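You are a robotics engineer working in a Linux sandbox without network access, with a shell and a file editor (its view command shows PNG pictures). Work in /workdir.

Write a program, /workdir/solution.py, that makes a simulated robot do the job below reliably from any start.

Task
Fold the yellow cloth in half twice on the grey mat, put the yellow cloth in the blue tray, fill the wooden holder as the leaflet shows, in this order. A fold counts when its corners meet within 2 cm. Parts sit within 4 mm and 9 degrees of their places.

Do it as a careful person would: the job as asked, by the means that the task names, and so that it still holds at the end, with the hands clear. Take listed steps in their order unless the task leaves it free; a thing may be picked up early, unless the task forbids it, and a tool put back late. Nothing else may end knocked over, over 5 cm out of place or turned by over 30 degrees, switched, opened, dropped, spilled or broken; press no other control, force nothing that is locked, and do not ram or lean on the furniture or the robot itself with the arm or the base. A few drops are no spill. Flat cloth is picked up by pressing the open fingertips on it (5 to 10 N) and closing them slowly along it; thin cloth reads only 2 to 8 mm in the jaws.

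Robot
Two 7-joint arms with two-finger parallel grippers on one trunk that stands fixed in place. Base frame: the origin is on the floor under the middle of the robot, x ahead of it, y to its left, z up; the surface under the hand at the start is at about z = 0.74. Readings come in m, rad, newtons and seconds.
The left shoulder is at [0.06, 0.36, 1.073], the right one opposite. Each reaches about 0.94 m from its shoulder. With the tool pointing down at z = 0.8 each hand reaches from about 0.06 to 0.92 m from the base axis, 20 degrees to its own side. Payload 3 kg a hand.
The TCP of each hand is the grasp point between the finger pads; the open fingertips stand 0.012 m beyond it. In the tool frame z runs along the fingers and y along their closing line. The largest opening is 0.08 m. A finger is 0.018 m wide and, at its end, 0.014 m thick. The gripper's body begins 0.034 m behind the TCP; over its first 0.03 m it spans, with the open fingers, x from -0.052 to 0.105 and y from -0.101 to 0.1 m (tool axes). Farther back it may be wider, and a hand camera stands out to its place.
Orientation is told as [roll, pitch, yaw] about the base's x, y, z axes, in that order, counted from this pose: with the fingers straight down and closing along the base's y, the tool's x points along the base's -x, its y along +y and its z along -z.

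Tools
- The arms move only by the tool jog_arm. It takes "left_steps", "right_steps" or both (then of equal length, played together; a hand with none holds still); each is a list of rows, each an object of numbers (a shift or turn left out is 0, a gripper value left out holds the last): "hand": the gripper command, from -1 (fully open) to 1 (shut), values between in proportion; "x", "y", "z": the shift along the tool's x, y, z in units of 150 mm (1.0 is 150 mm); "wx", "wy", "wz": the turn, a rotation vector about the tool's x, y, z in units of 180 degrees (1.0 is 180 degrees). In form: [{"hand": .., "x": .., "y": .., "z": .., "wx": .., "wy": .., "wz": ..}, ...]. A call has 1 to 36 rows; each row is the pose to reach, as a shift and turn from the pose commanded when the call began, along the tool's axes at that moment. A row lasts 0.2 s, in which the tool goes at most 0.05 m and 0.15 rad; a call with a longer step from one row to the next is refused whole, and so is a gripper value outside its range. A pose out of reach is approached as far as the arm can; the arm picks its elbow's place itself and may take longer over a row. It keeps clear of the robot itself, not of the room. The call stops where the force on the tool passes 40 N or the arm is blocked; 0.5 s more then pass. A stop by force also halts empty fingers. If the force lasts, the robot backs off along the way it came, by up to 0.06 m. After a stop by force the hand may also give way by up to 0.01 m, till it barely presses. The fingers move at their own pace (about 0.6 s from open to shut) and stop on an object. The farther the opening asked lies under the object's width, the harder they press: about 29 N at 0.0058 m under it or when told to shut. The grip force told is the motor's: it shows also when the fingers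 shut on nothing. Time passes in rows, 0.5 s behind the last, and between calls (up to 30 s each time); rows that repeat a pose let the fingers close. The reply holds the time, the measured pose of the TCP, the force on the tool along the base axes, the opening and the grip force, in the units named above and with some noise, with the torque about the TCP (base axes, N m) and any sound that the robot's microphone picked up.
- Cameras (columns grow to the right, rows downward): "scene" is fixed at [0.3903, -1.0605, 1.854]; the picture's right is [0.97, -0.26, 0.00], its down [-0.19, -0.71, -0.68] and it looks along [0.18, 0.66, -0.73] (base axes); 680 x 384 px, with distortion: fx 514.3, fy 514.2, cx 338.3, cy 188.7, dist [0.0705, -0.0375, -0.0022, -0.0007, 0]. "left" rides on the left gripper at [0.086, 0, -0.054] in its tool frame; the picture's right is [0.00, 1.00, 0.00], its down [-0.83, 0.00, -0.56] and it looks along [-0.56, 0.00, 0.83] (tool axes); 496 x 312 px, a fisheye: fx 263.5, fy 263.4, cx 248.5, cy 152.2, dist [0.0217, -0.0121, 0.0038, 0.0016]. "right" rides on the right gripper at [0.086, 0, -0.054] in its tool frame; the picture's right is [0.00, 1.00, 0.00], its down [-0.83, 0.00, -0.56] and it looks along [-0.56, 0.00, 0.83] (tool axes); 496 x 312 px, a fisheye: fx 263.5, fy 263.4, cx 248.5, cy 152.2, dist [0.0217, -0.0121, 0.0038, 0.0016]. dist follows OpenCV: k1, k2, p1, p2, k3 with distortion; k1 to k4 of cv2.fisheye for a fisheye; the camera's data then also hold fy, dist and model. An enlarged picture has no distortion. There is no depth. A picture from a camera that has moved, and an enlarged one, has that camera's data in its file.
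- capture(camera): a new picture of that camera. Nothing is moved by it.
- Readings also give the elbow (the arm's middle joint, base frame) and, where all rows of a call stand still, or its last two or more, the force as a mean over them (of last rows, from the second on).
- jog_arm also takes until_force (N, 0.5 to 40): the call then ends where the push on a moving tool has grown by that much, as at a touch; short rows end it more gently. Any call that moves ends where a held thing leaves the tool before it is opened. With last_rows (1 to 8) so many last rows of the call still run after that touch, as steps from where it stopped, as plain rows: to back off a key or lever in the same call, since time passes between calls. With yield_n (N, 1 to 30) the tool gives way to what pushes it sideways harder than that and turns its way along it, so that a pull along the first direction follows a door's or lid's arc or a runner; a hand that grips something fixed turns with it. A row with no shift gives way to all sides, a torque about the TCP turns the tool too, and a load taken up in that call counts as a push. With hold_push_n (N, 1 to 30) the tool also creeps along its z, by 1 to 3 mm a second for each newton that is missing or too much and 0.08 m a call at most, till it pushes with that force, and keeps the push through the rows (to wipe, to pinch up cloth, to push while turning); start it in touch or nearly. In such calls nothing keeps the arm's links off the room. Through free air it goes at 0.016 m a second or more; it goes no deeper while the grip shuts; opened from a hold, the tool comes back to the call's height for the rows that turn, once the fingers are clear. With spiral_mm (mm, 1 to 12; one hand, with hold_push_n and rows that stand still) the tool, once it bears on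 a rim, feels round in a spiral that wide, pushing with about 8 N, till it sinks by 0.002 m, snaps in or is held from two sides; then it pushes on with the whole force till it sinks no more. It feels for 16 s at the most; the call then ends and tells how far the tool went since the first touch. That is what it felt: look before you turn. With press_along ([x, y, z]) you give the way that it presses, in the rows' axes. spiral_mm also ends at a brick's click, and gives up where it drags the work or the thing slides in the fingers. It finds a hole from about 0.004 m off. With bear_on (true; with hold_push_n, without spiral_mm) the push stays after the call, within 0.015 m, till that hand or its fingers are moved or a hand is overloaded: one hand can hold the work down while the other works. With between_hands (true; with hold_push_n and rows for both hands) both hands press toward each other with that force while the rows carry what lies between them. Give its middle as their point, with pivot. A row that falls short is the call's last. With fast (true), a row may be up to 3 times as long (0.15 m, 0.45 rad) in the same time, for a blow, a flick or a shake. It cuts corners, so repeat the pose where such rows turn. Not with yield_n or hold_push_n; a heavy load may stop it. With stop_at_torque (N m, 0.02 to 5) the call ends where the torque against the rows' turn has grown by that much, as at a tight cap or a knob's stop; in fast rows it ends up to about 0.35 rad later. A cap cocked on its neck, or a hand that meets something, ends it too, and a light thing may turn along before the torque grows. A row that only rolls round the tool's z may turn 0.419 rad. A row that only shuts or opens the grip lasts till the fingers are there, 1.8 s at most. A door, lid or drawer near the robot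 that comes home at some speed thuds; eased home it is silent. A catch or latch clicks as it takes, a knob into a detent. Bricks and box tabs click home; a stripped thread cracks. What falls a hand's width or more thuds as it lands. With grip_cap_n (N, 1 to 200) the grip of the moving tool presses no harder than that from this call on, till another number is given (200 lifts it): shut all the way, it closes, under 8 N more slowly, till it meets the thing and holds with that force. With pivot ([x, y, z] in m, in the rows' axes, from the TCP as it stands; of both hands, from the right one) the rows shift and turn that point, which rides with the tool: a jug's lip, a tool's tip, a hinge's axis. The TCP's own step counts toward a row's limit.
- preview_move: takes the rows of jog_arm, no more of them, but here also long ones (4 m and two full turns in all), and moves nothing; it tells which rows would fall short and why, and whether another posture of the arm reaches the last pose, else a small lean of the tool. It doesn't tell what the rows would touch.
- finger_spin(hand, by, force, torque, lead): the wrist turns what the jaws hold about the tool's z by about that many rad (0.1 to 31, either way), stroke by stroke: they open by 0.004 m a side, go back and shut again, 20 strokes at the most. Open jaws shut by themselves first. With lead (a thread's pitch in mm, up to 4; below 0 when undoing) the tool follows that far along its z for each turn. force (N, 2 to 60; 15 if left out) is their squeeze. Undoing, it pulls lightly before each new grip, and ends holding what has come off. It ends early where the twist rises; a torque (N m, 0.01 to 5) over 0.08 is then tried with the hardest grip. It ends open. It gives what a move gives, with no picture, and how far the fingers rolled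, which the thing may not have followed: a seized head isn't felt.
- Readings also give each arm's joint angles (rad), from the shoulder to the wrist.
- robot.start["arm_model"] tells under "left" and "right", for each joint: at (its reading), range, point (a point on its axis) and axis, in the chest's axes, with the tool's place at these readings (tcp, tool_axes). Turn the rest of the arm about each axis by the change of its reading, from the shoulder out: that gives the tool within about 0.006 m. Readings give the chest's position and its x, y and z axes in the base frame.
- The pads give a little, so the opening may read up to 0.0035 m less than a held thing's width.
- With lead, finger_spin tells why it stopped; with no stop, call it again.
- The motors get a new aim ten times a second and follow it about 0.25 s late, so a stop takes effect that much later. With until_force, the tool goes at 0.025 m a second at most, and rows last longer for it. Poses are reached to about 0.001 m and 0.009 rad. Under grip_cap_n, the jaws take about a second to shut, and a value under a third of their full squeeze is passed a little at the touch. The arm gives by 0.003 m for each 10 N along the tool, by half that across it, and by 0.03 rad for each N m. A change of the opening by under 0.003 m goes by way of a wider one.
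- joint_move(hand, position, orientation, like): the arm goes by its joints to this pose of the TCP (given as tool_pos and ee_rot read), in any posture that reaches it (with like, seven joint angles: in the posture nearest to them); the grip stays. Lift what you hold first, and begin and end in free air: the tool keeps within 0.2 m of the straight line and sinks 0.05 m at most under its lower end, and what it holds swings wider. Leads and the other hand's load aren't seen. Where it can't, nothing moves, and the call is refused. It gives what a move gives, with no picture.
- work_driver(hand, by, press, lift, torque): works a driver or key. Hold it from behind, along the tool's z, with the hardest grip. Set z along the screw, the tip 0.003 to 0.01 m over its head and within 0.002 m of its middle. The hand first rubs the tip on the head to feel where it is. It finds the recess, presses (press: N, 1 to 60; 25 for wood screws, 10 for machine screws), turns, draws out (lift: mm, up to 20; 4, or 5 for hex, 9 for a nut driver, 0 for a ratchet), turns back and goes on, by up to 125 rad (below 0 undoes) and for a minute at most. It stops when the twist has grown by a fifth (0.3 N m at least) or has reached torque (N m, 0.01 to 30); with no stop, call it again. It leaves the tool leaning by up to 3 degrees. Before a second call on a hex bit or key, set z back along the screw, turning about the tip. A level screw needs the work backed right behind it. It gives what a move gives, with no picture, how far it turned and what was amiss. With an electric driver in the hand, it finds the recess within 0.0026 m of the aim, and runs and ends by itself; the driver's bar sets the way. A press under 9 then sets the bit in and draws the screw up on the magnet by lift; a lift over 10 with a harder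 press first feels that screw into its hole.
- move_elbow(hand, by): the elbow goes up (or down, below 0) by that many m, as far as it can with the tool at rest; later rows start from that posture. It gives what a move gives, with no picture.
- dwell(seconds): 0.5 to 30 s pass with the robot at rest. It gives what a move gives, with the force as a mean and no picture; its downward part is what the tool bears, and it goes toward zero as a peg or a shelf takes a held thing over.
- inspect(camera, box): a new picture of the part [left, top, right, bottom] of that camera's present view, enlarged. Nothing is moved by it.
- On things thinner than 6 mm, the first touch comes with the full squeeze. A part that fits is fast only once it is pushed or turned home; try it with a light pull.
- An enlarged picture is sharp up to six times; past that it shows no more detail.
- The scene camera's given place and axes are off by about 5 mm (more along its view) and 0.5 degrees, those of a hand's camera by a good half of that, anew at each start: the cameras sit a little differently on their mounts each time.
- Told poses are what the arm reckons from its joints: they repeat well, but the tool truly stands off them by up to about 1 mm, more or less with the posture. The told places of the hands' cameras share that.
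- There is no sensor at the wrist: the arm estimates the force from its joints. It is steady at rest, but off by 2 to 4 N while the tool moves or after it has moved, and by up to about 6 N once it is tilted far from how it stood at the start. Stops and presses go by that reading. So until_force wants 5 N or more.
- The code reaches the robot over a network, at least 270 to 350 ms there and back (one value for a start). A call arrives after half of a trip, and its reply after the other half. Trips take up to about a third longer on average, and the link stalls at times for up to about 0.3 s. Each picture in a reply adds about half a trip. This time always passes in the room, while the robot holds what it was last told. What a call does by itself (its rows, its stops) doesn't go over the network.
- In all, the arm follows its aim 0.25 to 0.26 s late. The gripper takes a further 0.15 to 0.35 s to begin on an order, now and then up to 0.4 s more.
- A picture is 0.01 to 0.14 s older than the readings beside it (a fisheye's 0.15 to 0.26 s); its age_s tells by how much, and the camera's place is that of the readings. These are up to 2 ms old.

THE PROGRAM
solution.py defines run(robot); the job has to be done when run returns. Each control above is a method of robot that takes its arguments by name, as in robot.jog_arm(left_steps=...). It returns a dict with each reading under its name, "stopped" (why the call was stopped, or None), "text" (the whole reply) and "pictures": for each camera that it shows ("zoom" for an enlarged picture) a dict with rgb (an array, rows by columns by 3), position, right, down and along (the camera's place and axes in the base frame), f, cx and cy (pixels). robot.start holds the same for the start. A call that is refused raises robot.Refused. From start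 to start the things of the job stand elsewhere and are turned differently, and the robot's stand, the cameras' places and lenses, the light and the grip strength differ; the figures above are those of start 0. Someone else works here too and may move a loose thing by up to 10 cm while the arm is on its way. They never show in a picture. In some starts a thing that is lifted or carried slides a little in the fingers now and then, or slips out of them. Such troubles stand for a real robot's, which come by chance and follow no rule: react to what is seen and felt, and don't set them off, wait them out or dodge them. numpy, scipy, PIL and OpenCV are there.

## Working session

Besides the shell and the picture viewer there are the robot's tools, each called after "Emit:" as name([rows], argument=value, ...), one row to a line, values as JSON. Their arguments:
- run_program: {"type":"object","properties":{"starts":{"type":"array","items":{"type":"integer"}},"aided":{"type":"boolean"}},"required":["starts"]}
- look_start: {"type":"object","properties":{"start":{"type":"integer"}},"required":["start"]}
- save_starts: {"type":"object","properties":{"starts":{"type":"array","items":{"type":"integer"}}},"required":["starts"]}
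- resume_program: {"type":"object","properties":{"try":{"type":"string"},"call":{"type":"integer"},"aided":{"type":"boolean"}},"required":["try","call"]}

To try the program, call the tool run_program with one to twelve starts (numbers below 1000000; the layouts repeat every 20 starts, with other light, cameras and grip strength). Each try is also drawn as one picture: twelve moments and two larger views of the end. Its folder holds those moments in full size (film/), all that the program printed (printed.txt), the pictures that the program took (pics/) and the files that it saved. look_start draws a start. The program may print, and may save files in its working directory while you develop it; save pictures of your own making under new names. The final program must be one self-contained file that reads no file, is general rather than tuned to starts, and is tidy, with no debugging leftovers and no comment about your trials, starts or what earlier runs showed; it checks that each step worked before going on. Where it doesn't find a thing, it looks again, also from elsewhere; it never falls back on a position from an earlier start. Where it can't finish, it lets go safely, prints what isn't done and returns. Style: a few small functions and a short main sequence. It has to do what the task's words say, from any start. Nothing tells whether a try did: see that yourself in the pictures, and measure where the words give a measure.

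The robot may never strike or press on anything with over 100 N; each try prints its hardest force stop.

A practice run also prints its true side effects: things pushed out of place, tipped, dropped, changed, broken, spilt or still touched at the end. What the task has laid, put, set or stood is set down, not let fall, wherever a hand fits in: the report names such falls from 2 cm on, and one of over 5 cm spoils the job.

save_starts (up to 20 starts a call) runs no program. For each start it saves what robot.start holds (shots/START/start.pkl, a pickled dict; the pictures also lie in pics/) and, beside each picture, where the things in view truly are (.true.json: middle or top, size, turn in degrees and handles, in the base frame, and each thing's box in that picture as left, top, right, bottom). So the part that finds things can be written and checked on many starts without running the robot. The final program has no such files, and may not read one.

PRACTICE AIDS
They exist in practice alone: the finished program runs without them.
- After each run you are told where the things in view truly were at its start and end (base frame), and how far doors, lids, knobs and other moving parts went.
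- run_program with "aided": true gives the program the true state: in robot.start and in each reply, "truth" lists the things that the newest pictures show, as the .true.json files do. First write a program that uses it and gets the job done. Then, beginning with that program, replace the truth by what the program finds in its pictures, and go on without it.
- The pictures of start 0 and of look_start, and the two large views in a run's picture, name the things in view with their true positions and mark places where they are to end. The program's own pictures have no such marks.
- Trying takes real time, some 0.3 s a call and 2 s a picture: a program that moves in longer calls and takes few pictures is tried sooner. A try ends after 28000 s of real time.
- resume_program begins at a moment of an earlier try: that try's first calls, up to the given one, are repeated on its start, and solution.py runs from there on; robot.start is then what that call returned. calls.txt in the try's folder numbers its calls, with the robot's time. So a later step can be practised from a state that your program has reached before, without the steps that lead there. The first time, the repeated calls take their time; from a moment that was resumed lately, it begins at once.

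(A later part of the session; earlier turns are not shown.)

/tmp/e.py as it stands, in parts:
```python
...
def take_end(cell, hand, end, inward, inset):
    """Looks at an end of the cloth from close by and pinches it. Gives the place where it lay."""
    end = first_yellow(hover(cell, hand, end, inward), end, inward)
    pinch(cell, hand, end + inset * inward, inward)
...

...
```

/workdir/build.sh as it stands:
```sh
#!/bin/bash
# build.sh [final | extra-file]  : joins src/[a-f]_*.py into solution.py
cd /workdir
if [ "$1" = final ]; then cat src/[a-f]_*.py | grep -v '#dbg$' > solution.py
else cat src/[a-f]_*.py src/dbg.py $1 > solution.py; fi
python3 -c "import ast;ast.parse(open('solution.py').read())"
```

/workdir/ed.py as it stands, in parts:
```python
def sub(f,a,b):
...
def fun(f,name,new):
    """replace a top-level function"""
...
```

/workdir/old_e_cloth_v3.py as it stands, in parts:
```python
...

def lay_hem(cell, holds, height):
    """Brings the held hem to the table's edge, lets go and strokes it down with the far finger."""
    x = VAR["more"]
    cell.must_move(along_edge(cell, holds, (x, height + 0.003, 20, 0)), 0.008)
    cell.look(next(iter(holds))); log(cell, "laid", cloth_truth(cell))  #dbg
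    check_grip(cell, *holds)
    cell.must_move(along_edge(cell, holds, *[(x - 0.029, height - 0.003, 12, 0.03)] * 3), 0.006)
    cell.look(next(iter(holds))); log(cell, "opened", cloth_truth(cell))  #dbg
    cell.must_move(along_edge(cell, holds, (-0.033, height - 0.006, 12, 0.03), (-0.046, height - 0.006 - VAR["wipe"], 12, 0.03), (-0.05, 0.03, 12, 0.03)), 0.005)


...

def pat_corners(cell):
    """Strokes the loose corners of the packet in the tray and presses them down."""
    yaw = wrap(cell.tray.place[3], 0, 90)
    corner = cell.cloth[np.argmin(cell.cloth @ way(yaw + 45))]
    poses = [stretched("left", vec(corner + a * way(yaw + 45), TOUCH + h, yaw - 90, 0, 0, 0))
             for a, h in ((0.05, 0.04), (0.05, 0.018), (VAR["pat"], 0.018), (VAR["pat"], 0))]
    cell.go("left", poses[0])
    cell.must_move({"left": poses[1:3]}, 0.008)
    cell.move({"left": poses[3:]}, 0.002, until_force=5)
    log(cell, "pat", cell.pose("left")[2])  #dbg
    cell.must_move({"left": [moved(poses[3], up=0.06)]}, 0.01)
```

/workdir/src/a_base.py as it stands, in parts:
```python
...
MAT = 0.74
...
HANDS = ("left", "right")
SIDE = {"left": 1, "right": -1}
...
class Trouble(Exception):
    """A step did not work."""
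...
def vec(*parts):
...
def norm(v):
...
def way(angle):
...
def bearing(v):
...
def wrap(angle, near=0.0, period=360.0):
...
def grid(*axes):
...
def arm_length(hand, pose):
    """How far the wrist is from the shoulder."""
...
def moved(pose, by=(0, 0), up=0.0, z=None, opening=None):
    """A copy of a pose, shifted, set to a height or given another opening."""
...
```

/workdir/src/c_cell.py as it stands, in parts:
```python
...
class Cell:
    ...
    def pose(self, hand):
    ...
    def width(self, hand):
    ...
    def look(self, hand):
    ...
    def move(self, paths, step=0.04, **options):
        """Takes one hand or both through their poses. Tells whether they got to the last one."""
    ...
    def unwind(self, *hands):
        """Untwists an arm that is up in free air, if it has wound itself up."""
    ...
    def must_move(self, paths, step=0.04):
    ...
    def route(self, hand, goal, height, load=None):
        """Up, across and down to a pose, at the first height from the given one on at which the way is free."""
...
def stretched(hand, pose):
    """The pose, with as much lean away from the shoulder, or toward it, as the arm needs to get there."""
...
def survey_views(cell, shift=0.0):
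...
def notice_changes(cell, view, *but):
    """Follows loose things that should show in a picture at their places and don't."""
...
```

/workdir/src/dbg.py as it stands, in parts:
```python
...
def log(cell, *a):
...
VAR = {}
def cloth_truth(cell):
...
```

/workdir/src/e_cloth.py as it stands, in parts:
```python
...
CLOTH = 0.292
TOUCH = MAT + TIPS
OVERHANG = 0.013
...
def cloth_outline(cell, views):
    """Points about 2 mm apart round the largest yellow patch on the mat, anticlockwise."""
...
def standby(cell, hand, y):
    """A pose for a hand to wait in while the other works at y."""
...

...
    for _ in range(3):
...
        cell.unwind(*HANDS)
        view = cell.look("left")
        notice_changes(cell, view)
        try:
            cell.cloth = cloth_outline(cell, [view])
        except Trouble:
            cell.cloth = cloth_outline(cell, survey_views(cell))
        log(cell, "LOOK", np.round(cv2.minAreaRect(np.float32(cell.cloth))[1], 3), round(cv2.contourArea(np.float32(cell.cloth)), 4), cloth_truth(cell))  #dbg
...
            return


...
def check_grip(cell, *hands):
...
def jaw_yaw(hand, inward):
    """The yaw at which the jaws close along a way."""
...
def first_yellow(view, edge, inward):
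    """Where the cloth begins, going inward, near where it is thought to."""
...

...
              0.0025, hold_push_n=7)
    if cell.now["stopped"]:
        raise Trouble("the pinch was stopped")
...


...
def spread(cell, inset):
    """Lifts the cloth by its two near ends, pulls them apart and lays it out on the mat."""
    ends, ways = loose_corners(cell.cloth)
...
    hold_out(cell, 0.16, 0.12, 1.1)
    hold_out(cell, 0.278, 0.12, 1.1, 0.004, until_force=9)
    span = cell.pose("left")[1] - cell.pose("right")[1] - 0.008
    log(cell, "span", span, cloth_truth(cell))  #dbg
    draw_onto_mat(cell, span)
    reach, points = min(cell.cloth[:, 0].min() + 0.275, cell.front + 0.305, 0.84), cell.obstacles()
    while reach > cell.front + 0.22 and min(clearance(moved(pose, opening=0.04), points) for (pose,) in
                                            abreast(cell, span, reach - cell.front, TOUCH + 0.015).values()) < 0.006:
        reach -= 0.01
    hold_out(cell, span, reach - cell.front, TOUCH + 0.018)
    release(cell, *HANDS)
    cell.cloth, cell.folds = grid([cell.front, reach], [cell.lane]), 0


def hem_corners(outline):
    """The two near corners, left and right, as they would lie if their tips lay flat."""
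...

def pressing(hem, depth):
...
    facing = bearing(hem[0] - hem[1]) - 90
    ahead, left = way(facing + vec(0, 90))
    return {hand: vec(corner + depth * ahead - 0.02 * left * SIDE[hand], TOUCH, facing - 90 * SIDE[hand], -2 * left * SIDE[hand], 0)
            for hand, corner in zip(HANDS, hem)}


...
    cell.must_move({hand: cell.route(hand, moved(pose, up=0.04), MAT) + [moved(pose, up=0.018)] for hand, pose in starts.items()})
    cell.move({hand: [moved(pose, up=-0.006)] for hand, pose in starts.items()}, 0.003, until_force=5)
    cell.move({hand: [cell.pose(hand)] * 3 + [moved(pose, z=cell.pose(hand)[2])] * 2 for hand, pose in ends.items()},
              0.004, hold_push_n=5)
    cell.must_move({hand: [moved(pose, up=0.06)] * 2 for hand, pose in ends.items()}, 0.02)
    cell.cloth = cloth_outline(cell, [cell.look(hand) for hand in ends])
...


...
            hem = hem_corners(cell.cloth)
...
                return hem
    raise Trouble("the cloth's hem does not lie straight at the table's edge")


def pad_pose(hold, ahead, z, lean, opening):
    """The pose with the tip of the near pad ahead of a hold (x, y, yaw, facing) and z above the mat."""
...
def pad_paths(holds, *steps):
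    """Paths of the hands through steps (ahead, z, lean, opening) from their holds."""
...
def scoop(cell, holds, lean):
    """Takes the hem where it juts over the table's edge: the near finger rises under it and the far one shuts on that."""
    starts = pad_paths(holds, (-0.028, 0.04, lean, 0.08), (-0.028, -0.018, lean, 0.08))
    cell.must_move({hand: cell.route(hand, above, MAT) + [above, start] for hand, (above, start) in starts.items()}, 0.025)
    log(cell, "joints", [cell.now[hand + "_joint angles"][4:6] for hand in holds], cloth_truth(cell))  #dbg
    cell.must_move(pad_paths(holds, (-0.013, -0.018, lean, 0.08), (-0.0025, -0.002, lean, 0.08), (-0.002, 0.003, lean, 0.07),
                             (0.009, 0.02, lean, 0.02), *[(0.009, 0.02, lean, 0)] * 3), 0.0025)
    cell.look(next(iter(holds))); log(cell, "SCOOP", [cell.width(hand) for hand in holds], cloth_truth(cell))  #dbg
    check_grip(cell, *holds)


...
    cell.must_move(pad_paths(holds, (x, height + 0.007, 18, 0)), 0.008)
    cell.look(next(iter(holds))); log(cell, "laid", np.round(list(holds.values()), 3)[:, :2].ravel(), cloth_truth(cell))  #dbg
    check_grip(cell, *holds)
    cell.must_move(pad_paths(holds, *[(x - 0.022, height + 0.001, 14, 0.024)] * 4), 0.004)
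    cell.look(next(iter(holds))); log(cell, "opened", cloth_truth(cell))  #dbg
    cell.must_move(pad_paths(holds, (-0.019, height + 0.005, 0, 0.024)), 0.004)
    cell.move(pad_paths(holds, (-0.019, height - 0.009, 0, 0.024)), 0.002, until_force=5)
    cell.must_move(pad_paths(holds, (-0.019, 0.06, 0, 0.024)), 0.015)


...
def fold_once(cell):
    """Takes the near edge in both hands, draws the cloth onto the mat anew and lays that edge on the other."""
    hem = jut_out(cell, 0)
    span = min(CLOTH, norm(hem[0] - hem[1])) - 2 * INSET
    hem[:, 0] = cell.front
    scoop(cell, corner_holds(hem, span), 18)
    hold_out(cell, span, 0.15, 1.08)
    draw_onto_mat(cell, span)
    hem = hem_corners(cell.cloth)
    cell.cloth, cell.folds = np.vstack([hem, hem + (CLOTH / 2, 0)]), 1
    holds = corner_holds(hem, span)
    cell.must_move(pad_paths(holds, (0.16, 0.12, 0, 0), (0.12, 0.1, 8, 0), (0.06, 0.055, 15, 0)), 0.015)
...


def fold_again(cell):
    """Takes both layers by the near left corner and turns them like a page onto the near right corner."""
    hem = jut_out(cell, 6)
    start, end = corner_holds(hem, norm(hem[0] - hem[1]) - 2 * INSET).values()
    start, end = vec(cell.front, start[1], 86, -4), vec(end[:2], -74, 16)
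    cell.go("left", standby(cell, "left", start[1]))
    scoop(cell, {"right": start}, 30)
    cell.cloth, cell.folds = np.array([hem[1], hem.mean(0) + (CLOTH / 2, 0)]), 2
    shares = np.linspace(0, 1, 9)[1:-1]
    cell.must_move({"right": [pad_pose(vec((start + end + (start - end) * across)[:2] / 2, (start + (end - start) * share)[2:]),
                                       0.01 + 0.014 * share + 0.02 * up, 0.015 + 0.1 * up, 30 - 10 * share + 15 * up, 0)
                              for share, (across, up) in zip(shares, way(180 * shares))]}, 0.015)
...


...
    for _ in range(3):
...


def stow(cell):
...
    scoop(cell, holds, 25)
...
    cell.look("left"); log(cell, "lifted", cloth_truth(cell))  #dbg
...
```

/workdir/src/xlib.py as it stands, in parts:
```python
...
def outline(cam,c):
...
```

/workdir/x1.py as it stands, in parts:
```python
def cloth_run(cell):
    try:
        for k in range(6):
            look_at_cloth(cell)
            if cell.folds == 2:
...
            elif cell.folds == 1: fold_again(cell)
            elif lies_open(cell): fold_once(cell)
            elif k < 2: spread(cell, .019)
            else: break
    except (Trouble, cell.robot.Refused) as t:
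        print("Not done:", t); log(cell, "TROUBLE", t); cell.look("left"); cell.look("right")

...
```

View /workdir/v/a.png

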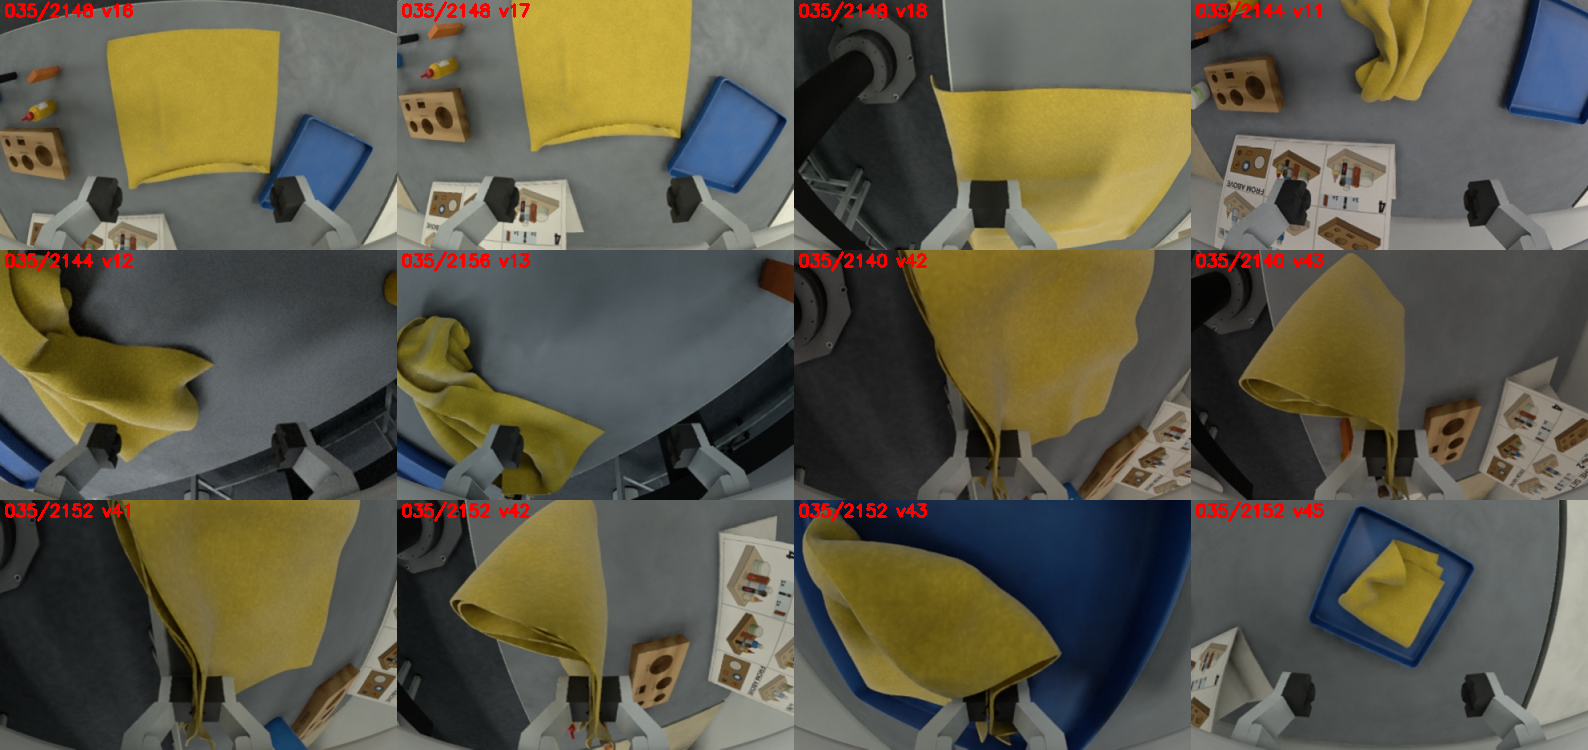

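```bash
cd /workdir; python3 - <<'E'
from ed import *
fun('e','look_at_cloth','''def look_at_cloth(cell):
    """Takes the cloth's outline from above, following it if it isn't where it was."""
    for _ in range(3):
        near, y = cell.cloth[:, 0].min(), (cell.cloth[:, 1].min() + cell.cloth[:, 1].max()) / 2
        goals = {"left": vec(min(near + 0.07, 0.68), y, 1.02, 0, -15, 0, 0.08), "right": standby(cell, "right", y)}
        cell.move({hand: cell.route(hand, stretched(hand, goal), 0.95) for hand, goal in goals.items()})
        cell.unwind(*HANDS)
        view = cell.look("left")
        notice_changes(cell, view)
        try:
            cell.cloth = cloth_outline(cell, [view])
        except Trouble:
            cell.cloth = cloth_outline(cell, survey_views(cell))
        log(cell, "LOOK", np.round(cv2.minAreaRect(np.float32(cell.cloth))[1], 3), round(cv2.contourArea(np.float32(cell.cloth)), 4), cloth_truth(cell))  #dbg
        if cell.cloth[:, 0].min() > near - 0.035 and abs(cell.cloth[:, 1].mean() - y) < 0.06:
            return''')
fun('e','take_end','')
fun('e','pinch','''def pinch(cell, spots, inward):
    """Presses the open fingertips on either side of each spot and shuts the outer one on the inner."""
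    yaws = {hand: jaw_yaw(hand, inward) for hand in spots}
    poses = {hand: vec(spot - 0.002 * inward, TOUCH, yaws[hand], 1.7 * inward + 7 * way(yaws[hand]), 0.044)
             for hand, spot in spots.items()}
    cell.must_move({hand: [moved(pose, up=0.05)] * 3 + [moved(pose, up=0.02)] for hand, pose in poses.items()}, 0.025)
    cell.move({hand: [moved(pose, up=-0.01)] for hand, pose in poses.items()}, 0.003, until_force=6)
    poses = {hand: moved(pose, z=cell.pose(hand)[2]) for hand, pose in poses.items()}
    cell.move({hand: [pose] * 3 + [moved(pose, 0.022 * inward, opening=0)] * 3 for hand, pose in poses.items()},
              0.0025, hold_push_n=7)
    if cell.now["stopped"]:
        raise Trouble("the pinch was stopped")
    cell.move({hand: [moved(cell.pose(hand), up=0.04)] for hand in spots}, 0.01)
    log(cell, "PINCH", [cell.width(hand) for hand in spots], cloth_truth(cell))  #dbg
    check_grip(cell, *spots)''')
sub('e','''    first, second = sorted(HANDS, key=lambda hand: -abs(ways[hand] @ (ends["left"] - ends["right"])))
    toward = bearing(ends[first] - ends[second])
    turn = wrap(bearing(ways[second]) - toward)
    inward, aside = way(toward + np.sign(turn) * (np.clip(abs(turn), 55, 125) - vec(0, 90)))
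    end = take_end(cell, first, ends[first], ways[first], ways[first], inset)
    end += aside * max(0, 0.14 + inset - (end - ends[second]) @ aside)
    cell.move({first: [vec(end, TOUCH + 0.035, jaw_yaw(first, inward), -18 * aside, 0)]}, 0.012)
    take_end(cell, second, ends[second], ways[second], inward, inset)
''','''    inward, left = way(bearing(ends["left"] - ends["right"]) - vec(90, 0))
    cell.must_move({hand: cell.route(hand, vec(end, TOUCH + 0.07, jaw_yaw(hand, inward), -7 * left * SIDE[hand], 0.08), 0.9)
                    for hand, end in ends.items()})
    pinch(cell, {hand: first_yellow(cell.look(hand), ends[hand], ways[hand]) + inset * ways[hand] for hand in HANDS}, inward)
''')
fun('e','pressing','''def pressing(hem, depth):
    """Poses of both shut hands on the cloth, at a depth from the corners of its hem."""
    facing = bearing(hem[0] - hem[1]) - 90
    ahead, left = way(facing + vec(0, 90))
    return {hand: vec(corner + depth * ahead - 0.02 * left * SIDE[hand], TOUCH, facing - 90 * SIDE[hand], -2 * left * SIDE[hand], 0)
            for hand, corner in zip(HANDS, hem)}''')
fun('e','slide','''def slide(cell, starts, ends):
    """Presses on the flat cloth, slides it along with the hands and takes its new outline."""
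    cell.must_move({hand: cell.route(hand, moved(pose, up=0.04), MAT) + [moved(pose, up=0.018)] for hand, pose in starts.items()})
    cell.move({hand: [moved(pose, up=-0.006)] for hand, pose in starts.items()}, 0.003, until_force=5)
    cell.move({hand: [cell.pose(hand)] * 3 + [moved(pose, z=cell.pose(hand)[2])] * 2 for hand, pose in ends.items()},
              0.004, hold_push_n=5)
    cell.must_move({hand: [moved(pose, up=0.06)] * 2 for hand, pose in ends.items()}, 0.02)
    cell.cloth = cloth_outline(cell, [cell.look(hand) for hand in ends])
    log(cell, "slid", round(cell.cloth[:, 0].min() - cell.front, 4), cloth_truth(cell))  #dbg''')
fun('e','jut_out','''def jut_out(cell, tilt):
    """Slides the cloth into the lane, till its hem juts over the table's edge; tilted, only its left end does."""
    hem, overhang = hem_corners(cell.cloth), vec(cell.front - OVERHANG, cell.lane + CLOTH / 2)
    for _ in range(2):
        length = norm(hem[0] - hem[1])
        if abs(length - CLOTH) < 0.025:
            goal = overhang + np.outer((0, length), way(tilt - 90))
            slide(cell, pressing(hem, 0.04), pressing(goal, 0.04))
            hem = hem_corners(cell.cloth)
            if abs(hem - goal)[:1 if tilt else 2, 0].max() < 0.0045:
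                return hem
    raise Trouble("the cloth's hem does not lie straight at the table's edge")''')
sub('e','jut_out(cell, CLOTH, cell.lane, 0)','jut_out(cell, 0)')
sub('e','jut_out(cell, CLOTH, cell.lane, 6)','jut_out(cell, 6)')
sub('e','(-0.025, 0.04, lean, 0.08), (-0.025, -0.018, lean, 0.08))','(-0.028, 0.04, lean, 0.08), (-0.028, -0.018, lean, 0.08))')
sub('e','''def lay_hem(cell, holds, height):
    """Lays the held hem down at a height, lets go of it, and strokes and presses it flat with the far finger."""
    x = OVERHANG + VAR["more"]
''','''def lay_hem(cell, holds, x, height):
    """Lays down a hem that is held x from its edge, lets go of it, and strokes and presses it flat with the far finger."""
''')
sub('e','lay_hem(cell, holds, 0.004)','lay_hem(cell, holds, 0.02, 0.004)')
sub('e','lay_hem(cell, {"right": end}, 0.008)','lay_hem(cell, {"right": end}, 0.024, 0.008)')
sub('e','0.01 + 0.008 * share + 0.02 * up','0.01 + 0.014 * share + 0.02 * up')
fun('e','pat_corners','')
fun('e','stow','''def point_out(cell):
    """Turns and slides the packet till its loose corners point over the table's edge. Gives their y."""
    corners = cv2.boxPoints(cv2.minAreaRect(np.float32(cell.cloth)))
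    middle = corners.mean(0)
    facing = bearing(middle - corners[np.argmax(corners @ way(200))])
    start = vec(middle - 0.025 * way(facing), TOUCH, facing, 0, 0, 0.07)
    end = vec(cell.front + 0.064, middle[1], TOUCH, 0, 0, 0, 0.07)
    for _ in range(3):
        slide(cell, {"left": start}, {"left": end})
        tip = cell.cloth[cell.cloth[:, 0] < cell.cloth[:, 0].min() + 0.02]
        short = tip[:, 0].min() - cell.front + VAR["over"]
        if abs(short) < 0.004:
            return (tip[:, 1].min() + tip[:, 1].max()) / 2
        start, end = end, moved(end, (-short, 0))
    raise Trouble("the folded cloth does not come to the table's edge")


def stow(cell):
    """Takes the packet by its four corners and lays it in the tray, along the diagonal that is in easiest reach."""
    holds = {"left": vec(cell.front, point_out(cell), -90, 0)}
    scoop(cell, holds, 25)
    cell.must_move(pad_paths(holds, (0.03, 0.06, 25, 0), (0.08, 0.13, 25, 0), (0.14, 0.185, 20, 0), (0.16, 0.245, 15, 0)), 0.015)
    cell.look("left"); log(cell, "lifted", cloth_truth(cell))  #dbg
    steps = (0.2, 0.245, 15, 0), (0.2, 0.19, 22, 0), (0.165, 0.16, 25, 0), (0.095, 0.095, 25, 0), (0.06, 0.05, 22, 0)
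    facings = wrap(cell.tray.place[3] + 45, 45, 90) + vec(0, 90) - 180 * VAR["flip"]
    choices = [vec(cell.tray.place[:2] - 0.098 * way(facing), facing + 180 * VAR["flip"] - 90, facing) for facing in facings]
    holds = {"left": min(choices, key=lambda hold: max(arm_length("left", pad_pose(hold, *step)) for step in steps))}
    cell.move(pad_paths(holds, *steps), 0.014)
    cell.cloth, cell.folds = grid([-0.1, 0.1], [0]) + cell.tray.place[:2], 3
    lay_hem(cell, holds, 0.028, 0.012)''')
E
sed -i 's/stow(cell); look_at_cloth(cell); pat_corners(cell); look_at_cloth(cell); break/stow(cell); look_at_cloth(cell); break/; s/spread(cell, 0)/spread(cell, .019)/; s/VAR.update(more=.005, off=.02, flip=int(rng.choice(\[0, 1\])))/VAR.update(over=.02, flip=int(round(robot.start["pictures"]["left"]["f"] * 10)) % 2)/' x1.py; grep -n "VAR.update" x1.py; ./build.sh x1.py; grep -n 'VAR\[' src/*_*.py | cut -c1-110
```

```text
20:    VAR.update(over=.02, flip=int(round(robot.start["pictures"]["left"]["f"] * 10)) % 2)
src/e_cloth.py:328:        short = tip[:, 0].min() - cell.front + VAR["over"]
src/e_cloth.py:342:    facings = wrap(cell.tray.place[3] + 45, 45, 90) + vec(0, 90) - 180 * VAR["flip"]
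src/e_cloth.py:343:    choices = [vec(cell.tray.place[:2] - 0.098 * way(facing), facing + 180 * VAR["flip"] - 
```

Emit:
run_program(starts=[2160,2163,2164,2165,2167,2168,2169,2170,2173,2176], aided=true)

```text
start 2160: the program ran to its end; ended at 393 s after 174 calls; force stops 0; side effects: none; picture: runs/036_start2160/film.png
truly, at the start (base frame, m): yellow cloth middle [0.63, 0.098, 0.755], its own corners [[0.652, 0.12, 0.741], [0.682, 0.06, 0.741], [0.52, 0.056, 0.741], [0.588, 0.225, 0.743]], 27% lying open; grey mat top [0.78, 0.045, 0.74], turned -90.0 degrees; cloth tray top [0.591, 0.393, 0.744], turned -106.0 degrees; finger cot jar middle [0.632, -0.468, 0.769], turned -78.0 degrees; cleaner bottle middle [0.516, -0.148, 0.79], turned -97.0 degrees; oil bottle middle [0.49, -0.287, 0.787], turned -133.0 degrees; dusting brush middle [0.547, -0.328, 0.787], turned -91.0 degrees; deburring stone middle [0.575, -0.149, 0.777], turned -40.0 degrees; wooden holder middle [0.705, -0.285, 0.754], turned -90.0 degrees; blue tray middle [0.591, 0.393, 0.754], turned -106.0 degrees
truly, at the end (base frame, m): yellow cloth middle [0.589, 0.394, 0.755], its own corners [[0.542, 0.485, 0.746], [0.561, 0.475, 0.757], [0.561, 0.481, 0.751], [0.55, 0.486, 0.751]], 24% lying open; grey mat top [0.78, 0.045, 0.74], turned -90.0 degrees; cloth tray top [0.591, 0.393, 0.744], turned -106.0 degrees; finger cot jar middle [0.632, -0.468, 0.769], turned -78.0 degrees; cleaner bottle middle [0.491, -0.197, 0.79], turned -102.0 degrees; oil bottle middle [0.49, -0.287, 0.787], turned -133.0 degrees; dusting brush middle [0.547, -0.328, 0.787], turned -91.0 degrees; deburring stone middle [0.607, -0.182, 0.746], turned -127.0 degrees; blue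 tray middle [0.591, 0.393, 0.754], turned -106.0 degrees; wooden holder middle [0.705, -0.285, 0.754], turned -90.0 degrees
Trying again: the cleaner bottle slipped
Trying again: the deburring stone slipped

start 2163: the program ran to its end; ended at 324 s after 149 calls; force stops 0; side effects: none; picture: runs/036_start2163/film.png
truly, at the start (base frame, m): yellow cloth middle [0.722, 0.027, 0.757], its own corners [[0.718, 0.045, 0.741], [0.781, 0.016, 0.741], [0.678, -0.082, 0.741], [0.595, 0.093, 0.742]], 31% lying open; grey mat top [0.88, 0.045, 0.74], turned -90.0 degrees; cloth tray top [0.845, 0.363, 0.744], turned -110.0 degrees; finger cot jar middle [0.654, -0.267, 0.769], turned 81.0 degrees; cleaner bottle middle [0.592, -0.069, 0.79], turned -98.0 degrees; oil bottle middle [0.709, -0.173, 0.787], turned 44.0 degrees; dusting brush middle [0.686, -0.36, 0.787], turned -86.0 degrees; deburring stone middle [0.594, -0.198, 0.777], turned -65.0 degrees; blue tray middle [0.845, 0.363, 0.754], turned -110.0 degrees
truly, at the end (base frame, m): yellow cloth middle [0.833, 0.364, 0.751], its own corners [[0.799, 0.452, 0.747], [0.806, 0.458, 0.746], [0.811, 0.457, 0.75], [0.797, 0.454, 0.745]], 26% lying open; grey mat top [0.88, 0.045, 0.74], turned -90.0 degrees; cloth tray top [0.845, 0.363, 0.744], turned -110.0 degrees; finger cot jar middle [0.654, -0.267, 0.769], turned 81.0 degrees; cleaner bottle middle [0.634, -0.437, 0.79], turned -96.0 degrees; oil bottle middle [0.727, -0.458, 0.787], turned 43.0 degrees; dusting brush middle [0.686, -0.36, 0.787], turned -86.0 degrees; deburring stone middle [0.594, -0.198, 0.777], turned -65.0 degrees; blue tray middle [0.845, 0.363, 0.754], turned -110.0 degrees; wooden holder middle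 [0.805, -0.285, 0.754], turned -90.0 degrees

start 2164: the program ran to its end; ended at 316 s after 144 calls; force stops 0; side effects: none; picture: runs/036_start2164/film.png
truly, at the start (base frame, m): yellow cloth middle [0.791, 0.09, 0.76], its own corners [[0.798, 0.121, 0.743], [0.859, 0.069, 0.741], [0.714, 0.002, 0.741], [0.701, 0.204, 0.741]], 32% lying open; grey mat top [0.93, 0.095, 0.74], turned -90.0 degrees; cloth tray top [0.787, 0.4, 0.744], turned -93.0 degrees; finger cot jar middle [0.867, -0.399, 0.769], turned -125.0 degrees; cleaner bottle middle [0.632, -0.199, 0.79], turned -25.0 degrees; oil bottle middle [0.695, -0.168, 0.787], turned 44.0 degrees; dusting brush middle [0.741, -0.327, 0.787], turned -81.0 degrees; deburring stone middle [0.787, -0.079, 0.777], turned -64.0 degrees; blue tray middle [0.787, 0.4, 0.754], turned -93.0 degrees; wooden holder middle [0.855, -0.235, 0.754], turned -90.0 degrees
truly, at the end (base frame, m): yellow cloth middle [0.78, 0.402, 0.751], its own corners [[0.714, 0.476, 0.747], [0.723, 0.477, 0.748], [0.732, 0.48, 0.756], [0.71, 0.476, 0.745]], 26% lying open; grey mat top [0.93, 0.095, 0.74], turned -90.0 degrees; cloth tray top [0.787, 0.4, 0.744], turned -93.0 degrees; finger cot jar middle [0.867, -0.399, 0.769], turned -125.0 degrees; cleaner bottle middle [0.632, -0.199, 0.79], turned -25.0 degrees; oil bottle middle [0.695, -0.168, 0.787], turned 44.0 degrees; dusting brush middle [0.741, -0.327, 0.787], turned -81.0 degrees; deburring stone middle [0.705, -0.255, 0.777], turned 90.0 degrees; blue tray middle [0.787, 0.4, 0.754], turned -93.0 degrees; wooden holder middle [0.855, -0.235, 0.754], turned -90.0 degrees
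Trying again: the deburring stone slipped

start 2165: the program ran to its end; ended at 395 s after 180 calls; force stops 0; side effects: none; picture: runs/036_start2165/film.png
truly, at the start (base frame, m): yellow cloth middle [0.725, 0.081, 0.757], its own corners [[0.713, 0.115, 0.745], [0.777, 0.083, 0.741], [0.685, -0.024, 0.741], [0.592, 0.135, 0.742]], 30% lying open; grey mat top [0.83, 0.045, 0.74], turned -90.0 degrees; cloth tray top [0.794, 0.265, 0.744], turned -90.0 degrees; finger cot jar middle [0.604, -0.414, 0.769], turned -152.0 degrees; cleaner bottle middle [0.625, -0.064, 0.79], turned 98.0 degrees; oil bottle middle [0.596, -0.239, 0.787], turned 154.0 degrees; dusting brush middle [0.55, -0.321, 0.787], turned -109.0 degrees; deburring stone middle [0.652, -0.243, 0.777], turned -70.0 degrees; wooden holder middle [0.755, -0.285, 0.754], turned -90.0 degrees
truly, at the end (base frame, m): yellow cloth middle [0.778, 0.284, 0.755], its own corners [[0.783, 0.369, 0.766], [0.799, 0.369, 0.756], [0.803, 0.369, 0.763], [0.758, 0.369, 0.768]], 27% lying open; grey mat top [0.83, 0.045, 0.74], turned -90.0 degrees; cloth tray top [0.794, 0.265, 0.744], turned -90.0 degrees; finger cot jar middle [0.604, -0.414, 0.769], turned -152.0 degrees; cleaner bottle middle [0.797, -0.471, 0.79], turned 98.0 degrees; oil bottle middle [0.697, -0.46, 0.787], turned 154.0 degrees; dusting brush middle [0.55, -0.321, 0.787], turned -109.0 degrees; deburring stone middle [0.635, -0.285, 0.777], turned -92.0 degrees; blue tray middle [0.794, 0.265, 0.754], turned -90.0 degrees; wooden holder middle [0.755, -0.285, 0.754], turned -90.0 degrees
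Trying again: the cleaner bottle slipped

start 2167: the program ran to its end; ended at 66 s after 33 calls; force stops 0; side effects: wiping cloth is still touched; picture: runs/036_start2167/film.png
truly, at the start (base frame, m): yellow cloth middle [0.714, 0.106, 0.758], its own corners [[0.72, 0.129, 0.743], [0.766, 0.077, 0.741], [0.625, 0.044, 0.741], [0.611, 0.206, 0.742]], 29% lying open; grey mat top [0.88, 0.045, 0.74], turned -90.0 degrees; cloth tray top [0.828, 0.415, 0.744], turned -122.0 degrees; finger cot jar middle [0.589, -0.444, 0.769], turned 74.0 degrees; cleaner bottle middle [0.813, -0.14, 0.79], turned 68.0 degrees; oil bottle middle [0.731, -0.443, 0.787], turned 56.0 degrees; dusting brush middle [0.674, -0.264, 0.787], turned -123.0 degrees; deburring stone middle [0.719, -0.153, 0.777], turned -35.0 degrees
truly, at the end (base frame, m): yellow cloth middle [0.66, 0.038, 0.939], its own corners [[0.667, 0.077, 0.752], [0.634, 0.021, 0.859], [0.647, -0.019, 1.092], [0.656, 0.086, 0.884]], 13% lying open; grey mat top [0.88, 0.045, 0.74], turned -90.0 degrees; cloth tray top [0.828, 0.415, 0.744], turned -122.0 degrees; finger cot jar middle [0.589, -0.444, 0.769], turned 74.0 degrees; cleaner bottle middle [0.813, -0.14, 0.79], turned 68.0 degrees; oil bottle middle [0.731, -0.443, 0.787], turned 56.0 degrees; dusting brush middle [0.674, -0.264, 0.787], turned -123.0 degrees; deburring stone middle [0.719, -0.153, 0.777], turned -35.0 degrees; blue tray middle [0.828, 0.415, 0.754], turned -122.0 degrees
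Not done: the cloth is not in the fingers

start 2168: the program ran to its end; ended at 97 s after 47 calls; force stops 0; side effects: wiping cloth is still touched; picture: runs/036_start2168/film.png
truly, at the start (base frame, m): yellow cloth middle [0.729, 0.059, 0.759], its own corners [[0.727, 0.076, 0.741], [0.78, 0.031, 0.741], [0.643, -0.009, 0.741], [0.636, 0.174, 0.742]], 32% lying open; grey mat top [0.88, -0.005, 0.74], turned -90.0 degrees; cloth tray top [0.856, 0.309, 0.744], turned -110.0 degrees; finger cot jar middle [0.745, -0.555, 0.769], turned 74.0 degrees; cleaner bottle middle [0.795, -0.193, 0.79], turned -109.0 degrees; oil bottle middle [0.703, -0.25, 0.787], turned -80.0 degrees; dusting brush middle [0.63, -0.351, 0.787], turned -70.0 degrees; deburring stone middle [0.635, -0.225, 0.777], turned -59.0 degrees; wooden holder middle [0.805, -0.335, 0.754], turned -90.0 degrees
truly, at the end (base frame, m): yellow cloth middle [0.654, -0.054, 0.924], its own corners [[0.697, -0.111, 0.741], [0.62, -0.064, 0.84], [0.663, -0.123, 1.103], [0.619, -0.061, 0.862]], 11% lying open; grey mat top [0.88, -0.005, 0.74], turned -90.0 degrees; cloth tray top [0.856, 0.309, 0.744], turned -110.0 degrees; finger cot jar middle [0.745, -0.555, 0.769], turned 74.0 degrees; cleaner bottle middle [0.665, -0.437, 0.79], turned -108.0 degrees; oil bottle middle [0.703, -0.25, 0.787], turned -80.0 degrees; dusting brush middle [0.63, -0.351, 0.787], turned -70.0 degrees; deburring stone middle [0.635, -0.225, 0.777], turned -59.0 degrees; blue tray middle [0.856, 0.309, 0.754], turned -110.0 degrees; wooden holder middle [0.805, -0.335, 0.754], turned -90.0 degrees
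Not done: the cloth is not in the fingers

start 2169: the program ran to its end; ended at 321 s after 139 calls; force stops 0; side effects: none; picture: runs/036_start2169/film.png
truly, at the start (base frame, m): yellow cloth middle [0.693, -0.011, 0.757], its own corners [[0.691, 0.01, 0.741], [0.748, -0.035, 0.741], [0.619, -0.102, 0.741], [0.586, 0.082, 0.741]], 30% lying open; grey mat top [0.88, -0.005, 0.74], turned -90.0 degrees; cloth tray top [0.846, 0.258, 0.744], turned -127.0 degrees; finger cot jar middle [0.668, -0.166, 0.769], turned 146.0 degrees; cleaner bottle middle [0.66, -0.432, 0.79], turned 107.0 degrees; oil bottle middle [0.577, -0.156, 0.787], turned -97.0 degrees; dusting brush middle [0.647, -0.345, 0.787], turned -59.0 degrees; deburring stone middle [0.67, -0.302, 0.777], turned -38.0 degrees; wooden holder middle [0.805, -0.335, 0.754], turned -90.0 degrees; blue tray middle [0.846, 0.258, 0.754], turned -127.0 degrees
truly, at the end (base frame, m): yellow cloth middle [0.839, 0.257, 0.753], its own corners [[0.834, 0.356, 0.746], [0.841, 0.353, 0.747], [0.847, 0.349, 0.753], [0.83, 0.358, 0.745]], 25% lying open; grey mat top [0.88, -0.005, 0.74], turned -90.0 degrees; cloth tray top [0.846, 0.258, 0.744], turned -127.0 degrees; finger cot jar middle [0.733, -0.522, 0.769], turned 146.0 degrees; cleaner bottle middle [0.66, -0.432, 0.79], turned 107.0 degrees; dusting brush middle [0.647, -0.345, 0.787], turned -59.0 degrees; deburring stone middle [0.67, -0.302, 0.777], turned -38.0 degrees; blue tray middle [0.846, 0.258, 0.754], turned -127.0 degrees; wooden holder middle [0.805, -0.335, 0.754], turned -90.0 degrees

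start 2170: the program ran to its end; ended at 162 s after 72 calls; force stops 0; side effects: none; picture: runs/036_start2170/film.png
truly, at the start (base frame, m): yellow cloth middle [0.545, 0.014, 0.757], its own corners [[0.543, 0.034, 0.741], [0.598, 0.002, 0.741], [0.456, -0.066, 0.741], [0.435, 0.106, 0.741]], 31% lying open; grey mat top [0.73, 0.045, 0.74], turned -90.0 degrees; cloth tray top [0.653, 0.371, 0.744], turned -89.0 degrees; finger cot jar middle [0.489, -0.409, 0.769], turned -170.0 degrees; cleaner bottle middle [0.465, -0.264, 0.79], turned -43.0 degrees; oil bottle middle [0.421, -0.466, 0.787], turned 9.0 degrees; dusting brush middle [0.538, -0.342, 0.787], turned -114.0 degrees; deburring stone middle [0.567, -0.164, 0.777], turned -81.0 degrees; wooden holder middle [0.655, -0.285, 0.754], turned -90.0 degrees
truly, at the end (base frame, m): yellow cloth middle [0.572, 0.09, 0.745], its own corners [[0.695, 0.23, 0.756], [0.726, -0.018, 0.743], [0.523, 0.01, 0.741], [0.415, 0.221, 0.744]], 78% lying open; grey mat top [0.73, 0.045, 0.74], turned -90.0 degrees; cloth tray top [0.653, 0.371, 0.744], turned -89.0 degrees; finger cot jar middle [0.489, -0.409, 0.769], turned -170.0 degrees; cleaner bottle middle [0.465, -0.264, 0.79], turned -43.0 degrees; oil bottle middle [0.421, -0.466, 0.787], turned 9.0 degrees; dusting brush middle [0.538, -0.342, 0.787], turned -114.0 degrees; deburring stone middle [0.529, -0.202, 0.777], turned -90.0 degrees; wooden holder middle [0.655, -0.285, 0.754], turned -90.0 degrees; leaflet middle [0.913, -0.302, 0.873], turned -98.0 degrees; blue tray middle [0.653, 0.371, 0.754], turned -89.0 degrees

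start 2173: the program ran to its end; ended at 303 s after 132 calls; force stops 0; side effects: none; picture: runs/036_start2173/film.png
truly, at the start (base frame, m): yellow cloth middle [0.697, 0.046, 0.755], its own corners [[0.72, 0.073, 0.741], [0.754, 0.01, 0.741], [0.593, -0.029, 0.741], [0.623, 0.179, 0.741]], 35% lying open; grey mat top [0.88, 0.045, 0.74], turned -90.0 degrees; cloth tray top [0.738, 0.366, 0.744], turned -68.0 degrees; finger cot jar middle [0.614, -0.264, 0.769], turned 45.0 degrees; cleaner bottle middle [0.683, -0.125, 0.79], turned 150.0 degrees; oil bottle middle [0.623, -0.447, 0.787], turned 80.0 degrees; dusting brush middle [0.69, -0.34, 0.787], turned -122.0 degrees; deburring stone middle [0.694, -0.272, 0.777], turned -91.0 degrees; blue tray middle [0.738, 0.366, 0.754], turned -68.0 degrees; wooden holder middle [0.805, -0.285, 0.754], turned -90.0 degrees
truly, at the end (base frame, m): yellow cloth middle [0.734, 0.357, 0.753], its own corners [[0.646, 0.405, 0.746], [0.652, 0.405, 0.748], [0.657, 0.413, 0.751], [0.646, 0.407, 0.745]], 25% lying open; grey mat top [0.88, 0.045, 0.74], turned -90.0 degrees; cloth tray top [0.738, 0.366, 0.744], turned -68.0 degrees; finger cot jar middle [0.614, -0.264, 0.769], turned 45.0 degrees; cleaner bottle middle [0.716, -0.455, 0.79], turned 149.0 degrees; oil bottle middle [0.623, -0.447, 0.787], turned 80.0 degrees; dusting brush middle [0.69, -0.34, 0.787], turned -122.0 degrees; deburring stone middle [0.694, -0.272, 0.777], turned -91.0 degrees; blue tray middle [0.738, 0.366, 0.754], turned -68.0 degrees; wooden holder middle [0.805, -0.285, 0.754], turned -90.0 degrees

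start 2176: the program ran to its end; ended at 298 s after 129 calls; force stops 0; side effects: none; picture: runs/036_start2176/film.png
truly, at the start (base frame, m): yellow cloth middle [0.607, -0.014, 0.756], its own corners [[0.604, 0.008, 0.741], [0.661, -0.028, 0.741], [0.534, -0.109, 0.741], [0.497, 0.073, 0.742]], 29% lying open; grey mat top [0.78, -0.005, 0.74], turned -90.0 degrees; cloth tray top [0.63, 0.327, 0.744], turned -78.0 degrees; finger cot jar middle [0.653, -0.475, 0.769], turned 14.0 degrees; cleaner bottle middle [0.552, -0.192, 0.79], turned -171.0 degrees; oil bottle middle [0.464, -0.518, 0.787], turned 0.0 degrees; dusting brush middle [0.614, -0.318, 0.787], turned -117.0 degrees; deburring stone middle [0.51, -0.255, 0.777], turned -47.0 degrees; wooden holder middle [0.705, -0.335, 0.754], turned -90.0 degrees
truly, at the end (base frame, m): yellow cloth middle [0.619, 0.317, 0.751], its own corners [[0.552, 0.388, 0.746], [0.561, 0.392, 0.748], [0.561, 0.396, 0.752], [0.553, 0.391, 0.745]], 26% lying open; grey mat top [0.78, -0.005, 0.74], turned -90.0 degrees; cloth tray top [0.63, 0.327, 0.744], turned -78.0 degrees; finger cot jar middle [0.653, -0.475, 0.769], turned 14.0 degrees; cleaner bottle middle [0.537, -0.365, 0.79], turned -170.0 degrees; oil bottle middle [0.464, -0.518, 0.787], turned 0.0 degrees; dusting brush middle [0.614, -0.318, 0.787], turned -117.0 degrees; deburring stone middle [0.51, -0.255, 0.777], turned -47.0 degrees; blue tray middle [0.63, 0.327, 0.754], turned -78.0 degrees; wooden holder middle [0.705, -0.335, 0.754], turned -90.0 degrees
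```

```bash
cd /workdir; python3 sm.py 036
```

```text
2160 0.02 1 v6:o0.27 STOP@48 TROUBLE the cleaner bottle slipped STOP@71 TROUBLE the deburring stone slipped v15:o0.27 v20:o0.69 v25:o0.96 w1.6/1.9 v35:(5,9,294) w2.6 v41:(3,3,14) w5.1 v48:(8,9,24)
2163 0.02 1 v14:o0.31 v19:o0.88 w2.0/1.7 v31:(9,13,295) w2.3 v37:(5,8,18) w4.2 v44:(3,6,15)
2164 0.02 1 v6:o0.32 STOP@43 TROUBLE the deburring stone slipped v14:o0.32 v19:o0.77 w2.0/2.0 v31:(9,11,291) w2.7 v37:(6,7,14) w5.1 v43:(4,9,25)
2165 0.02 1 v6:o0.3 STOP@50 TROUBLE the cleaner bottle slipped v19:o0.3 v28:o0.9 w2.7/1.8 v38:(11,14,290) w3.0 v44:(7,8,21) w4.0 v51:(8,19,45)
2167 0.02 1 v8:o0.29 STOP@65 TROUBLE the cloth is not in the fingers
2168 0.02 1 v11:o0.32 STOP@96 TROUBLE the cloth is not in the fingers
2169 0.02 1 v14:o0.3 v19:o0.85 w1.8/1.8 v29:(6,20,296) w2.6 v35:(3,9,17) w5.0 v41:(5,8,21)
2170 0.02 1 v11:o0.31 v16:o0.75 v21:o0.78
2173 0.02 1 v11:o0.35 v16:o0.88 w2.2/2.0 v28:(9,14,292) w2.8 v34:(6,6,17) w4.8 v41:(2,6,14)
2176 0.02 1 v11:o0.29 v16:o0.87 w1.9/2.0 v26:(5,15,291) w2.7 v32:(6,10,14) w5.1 v39:(3,6,13)
```

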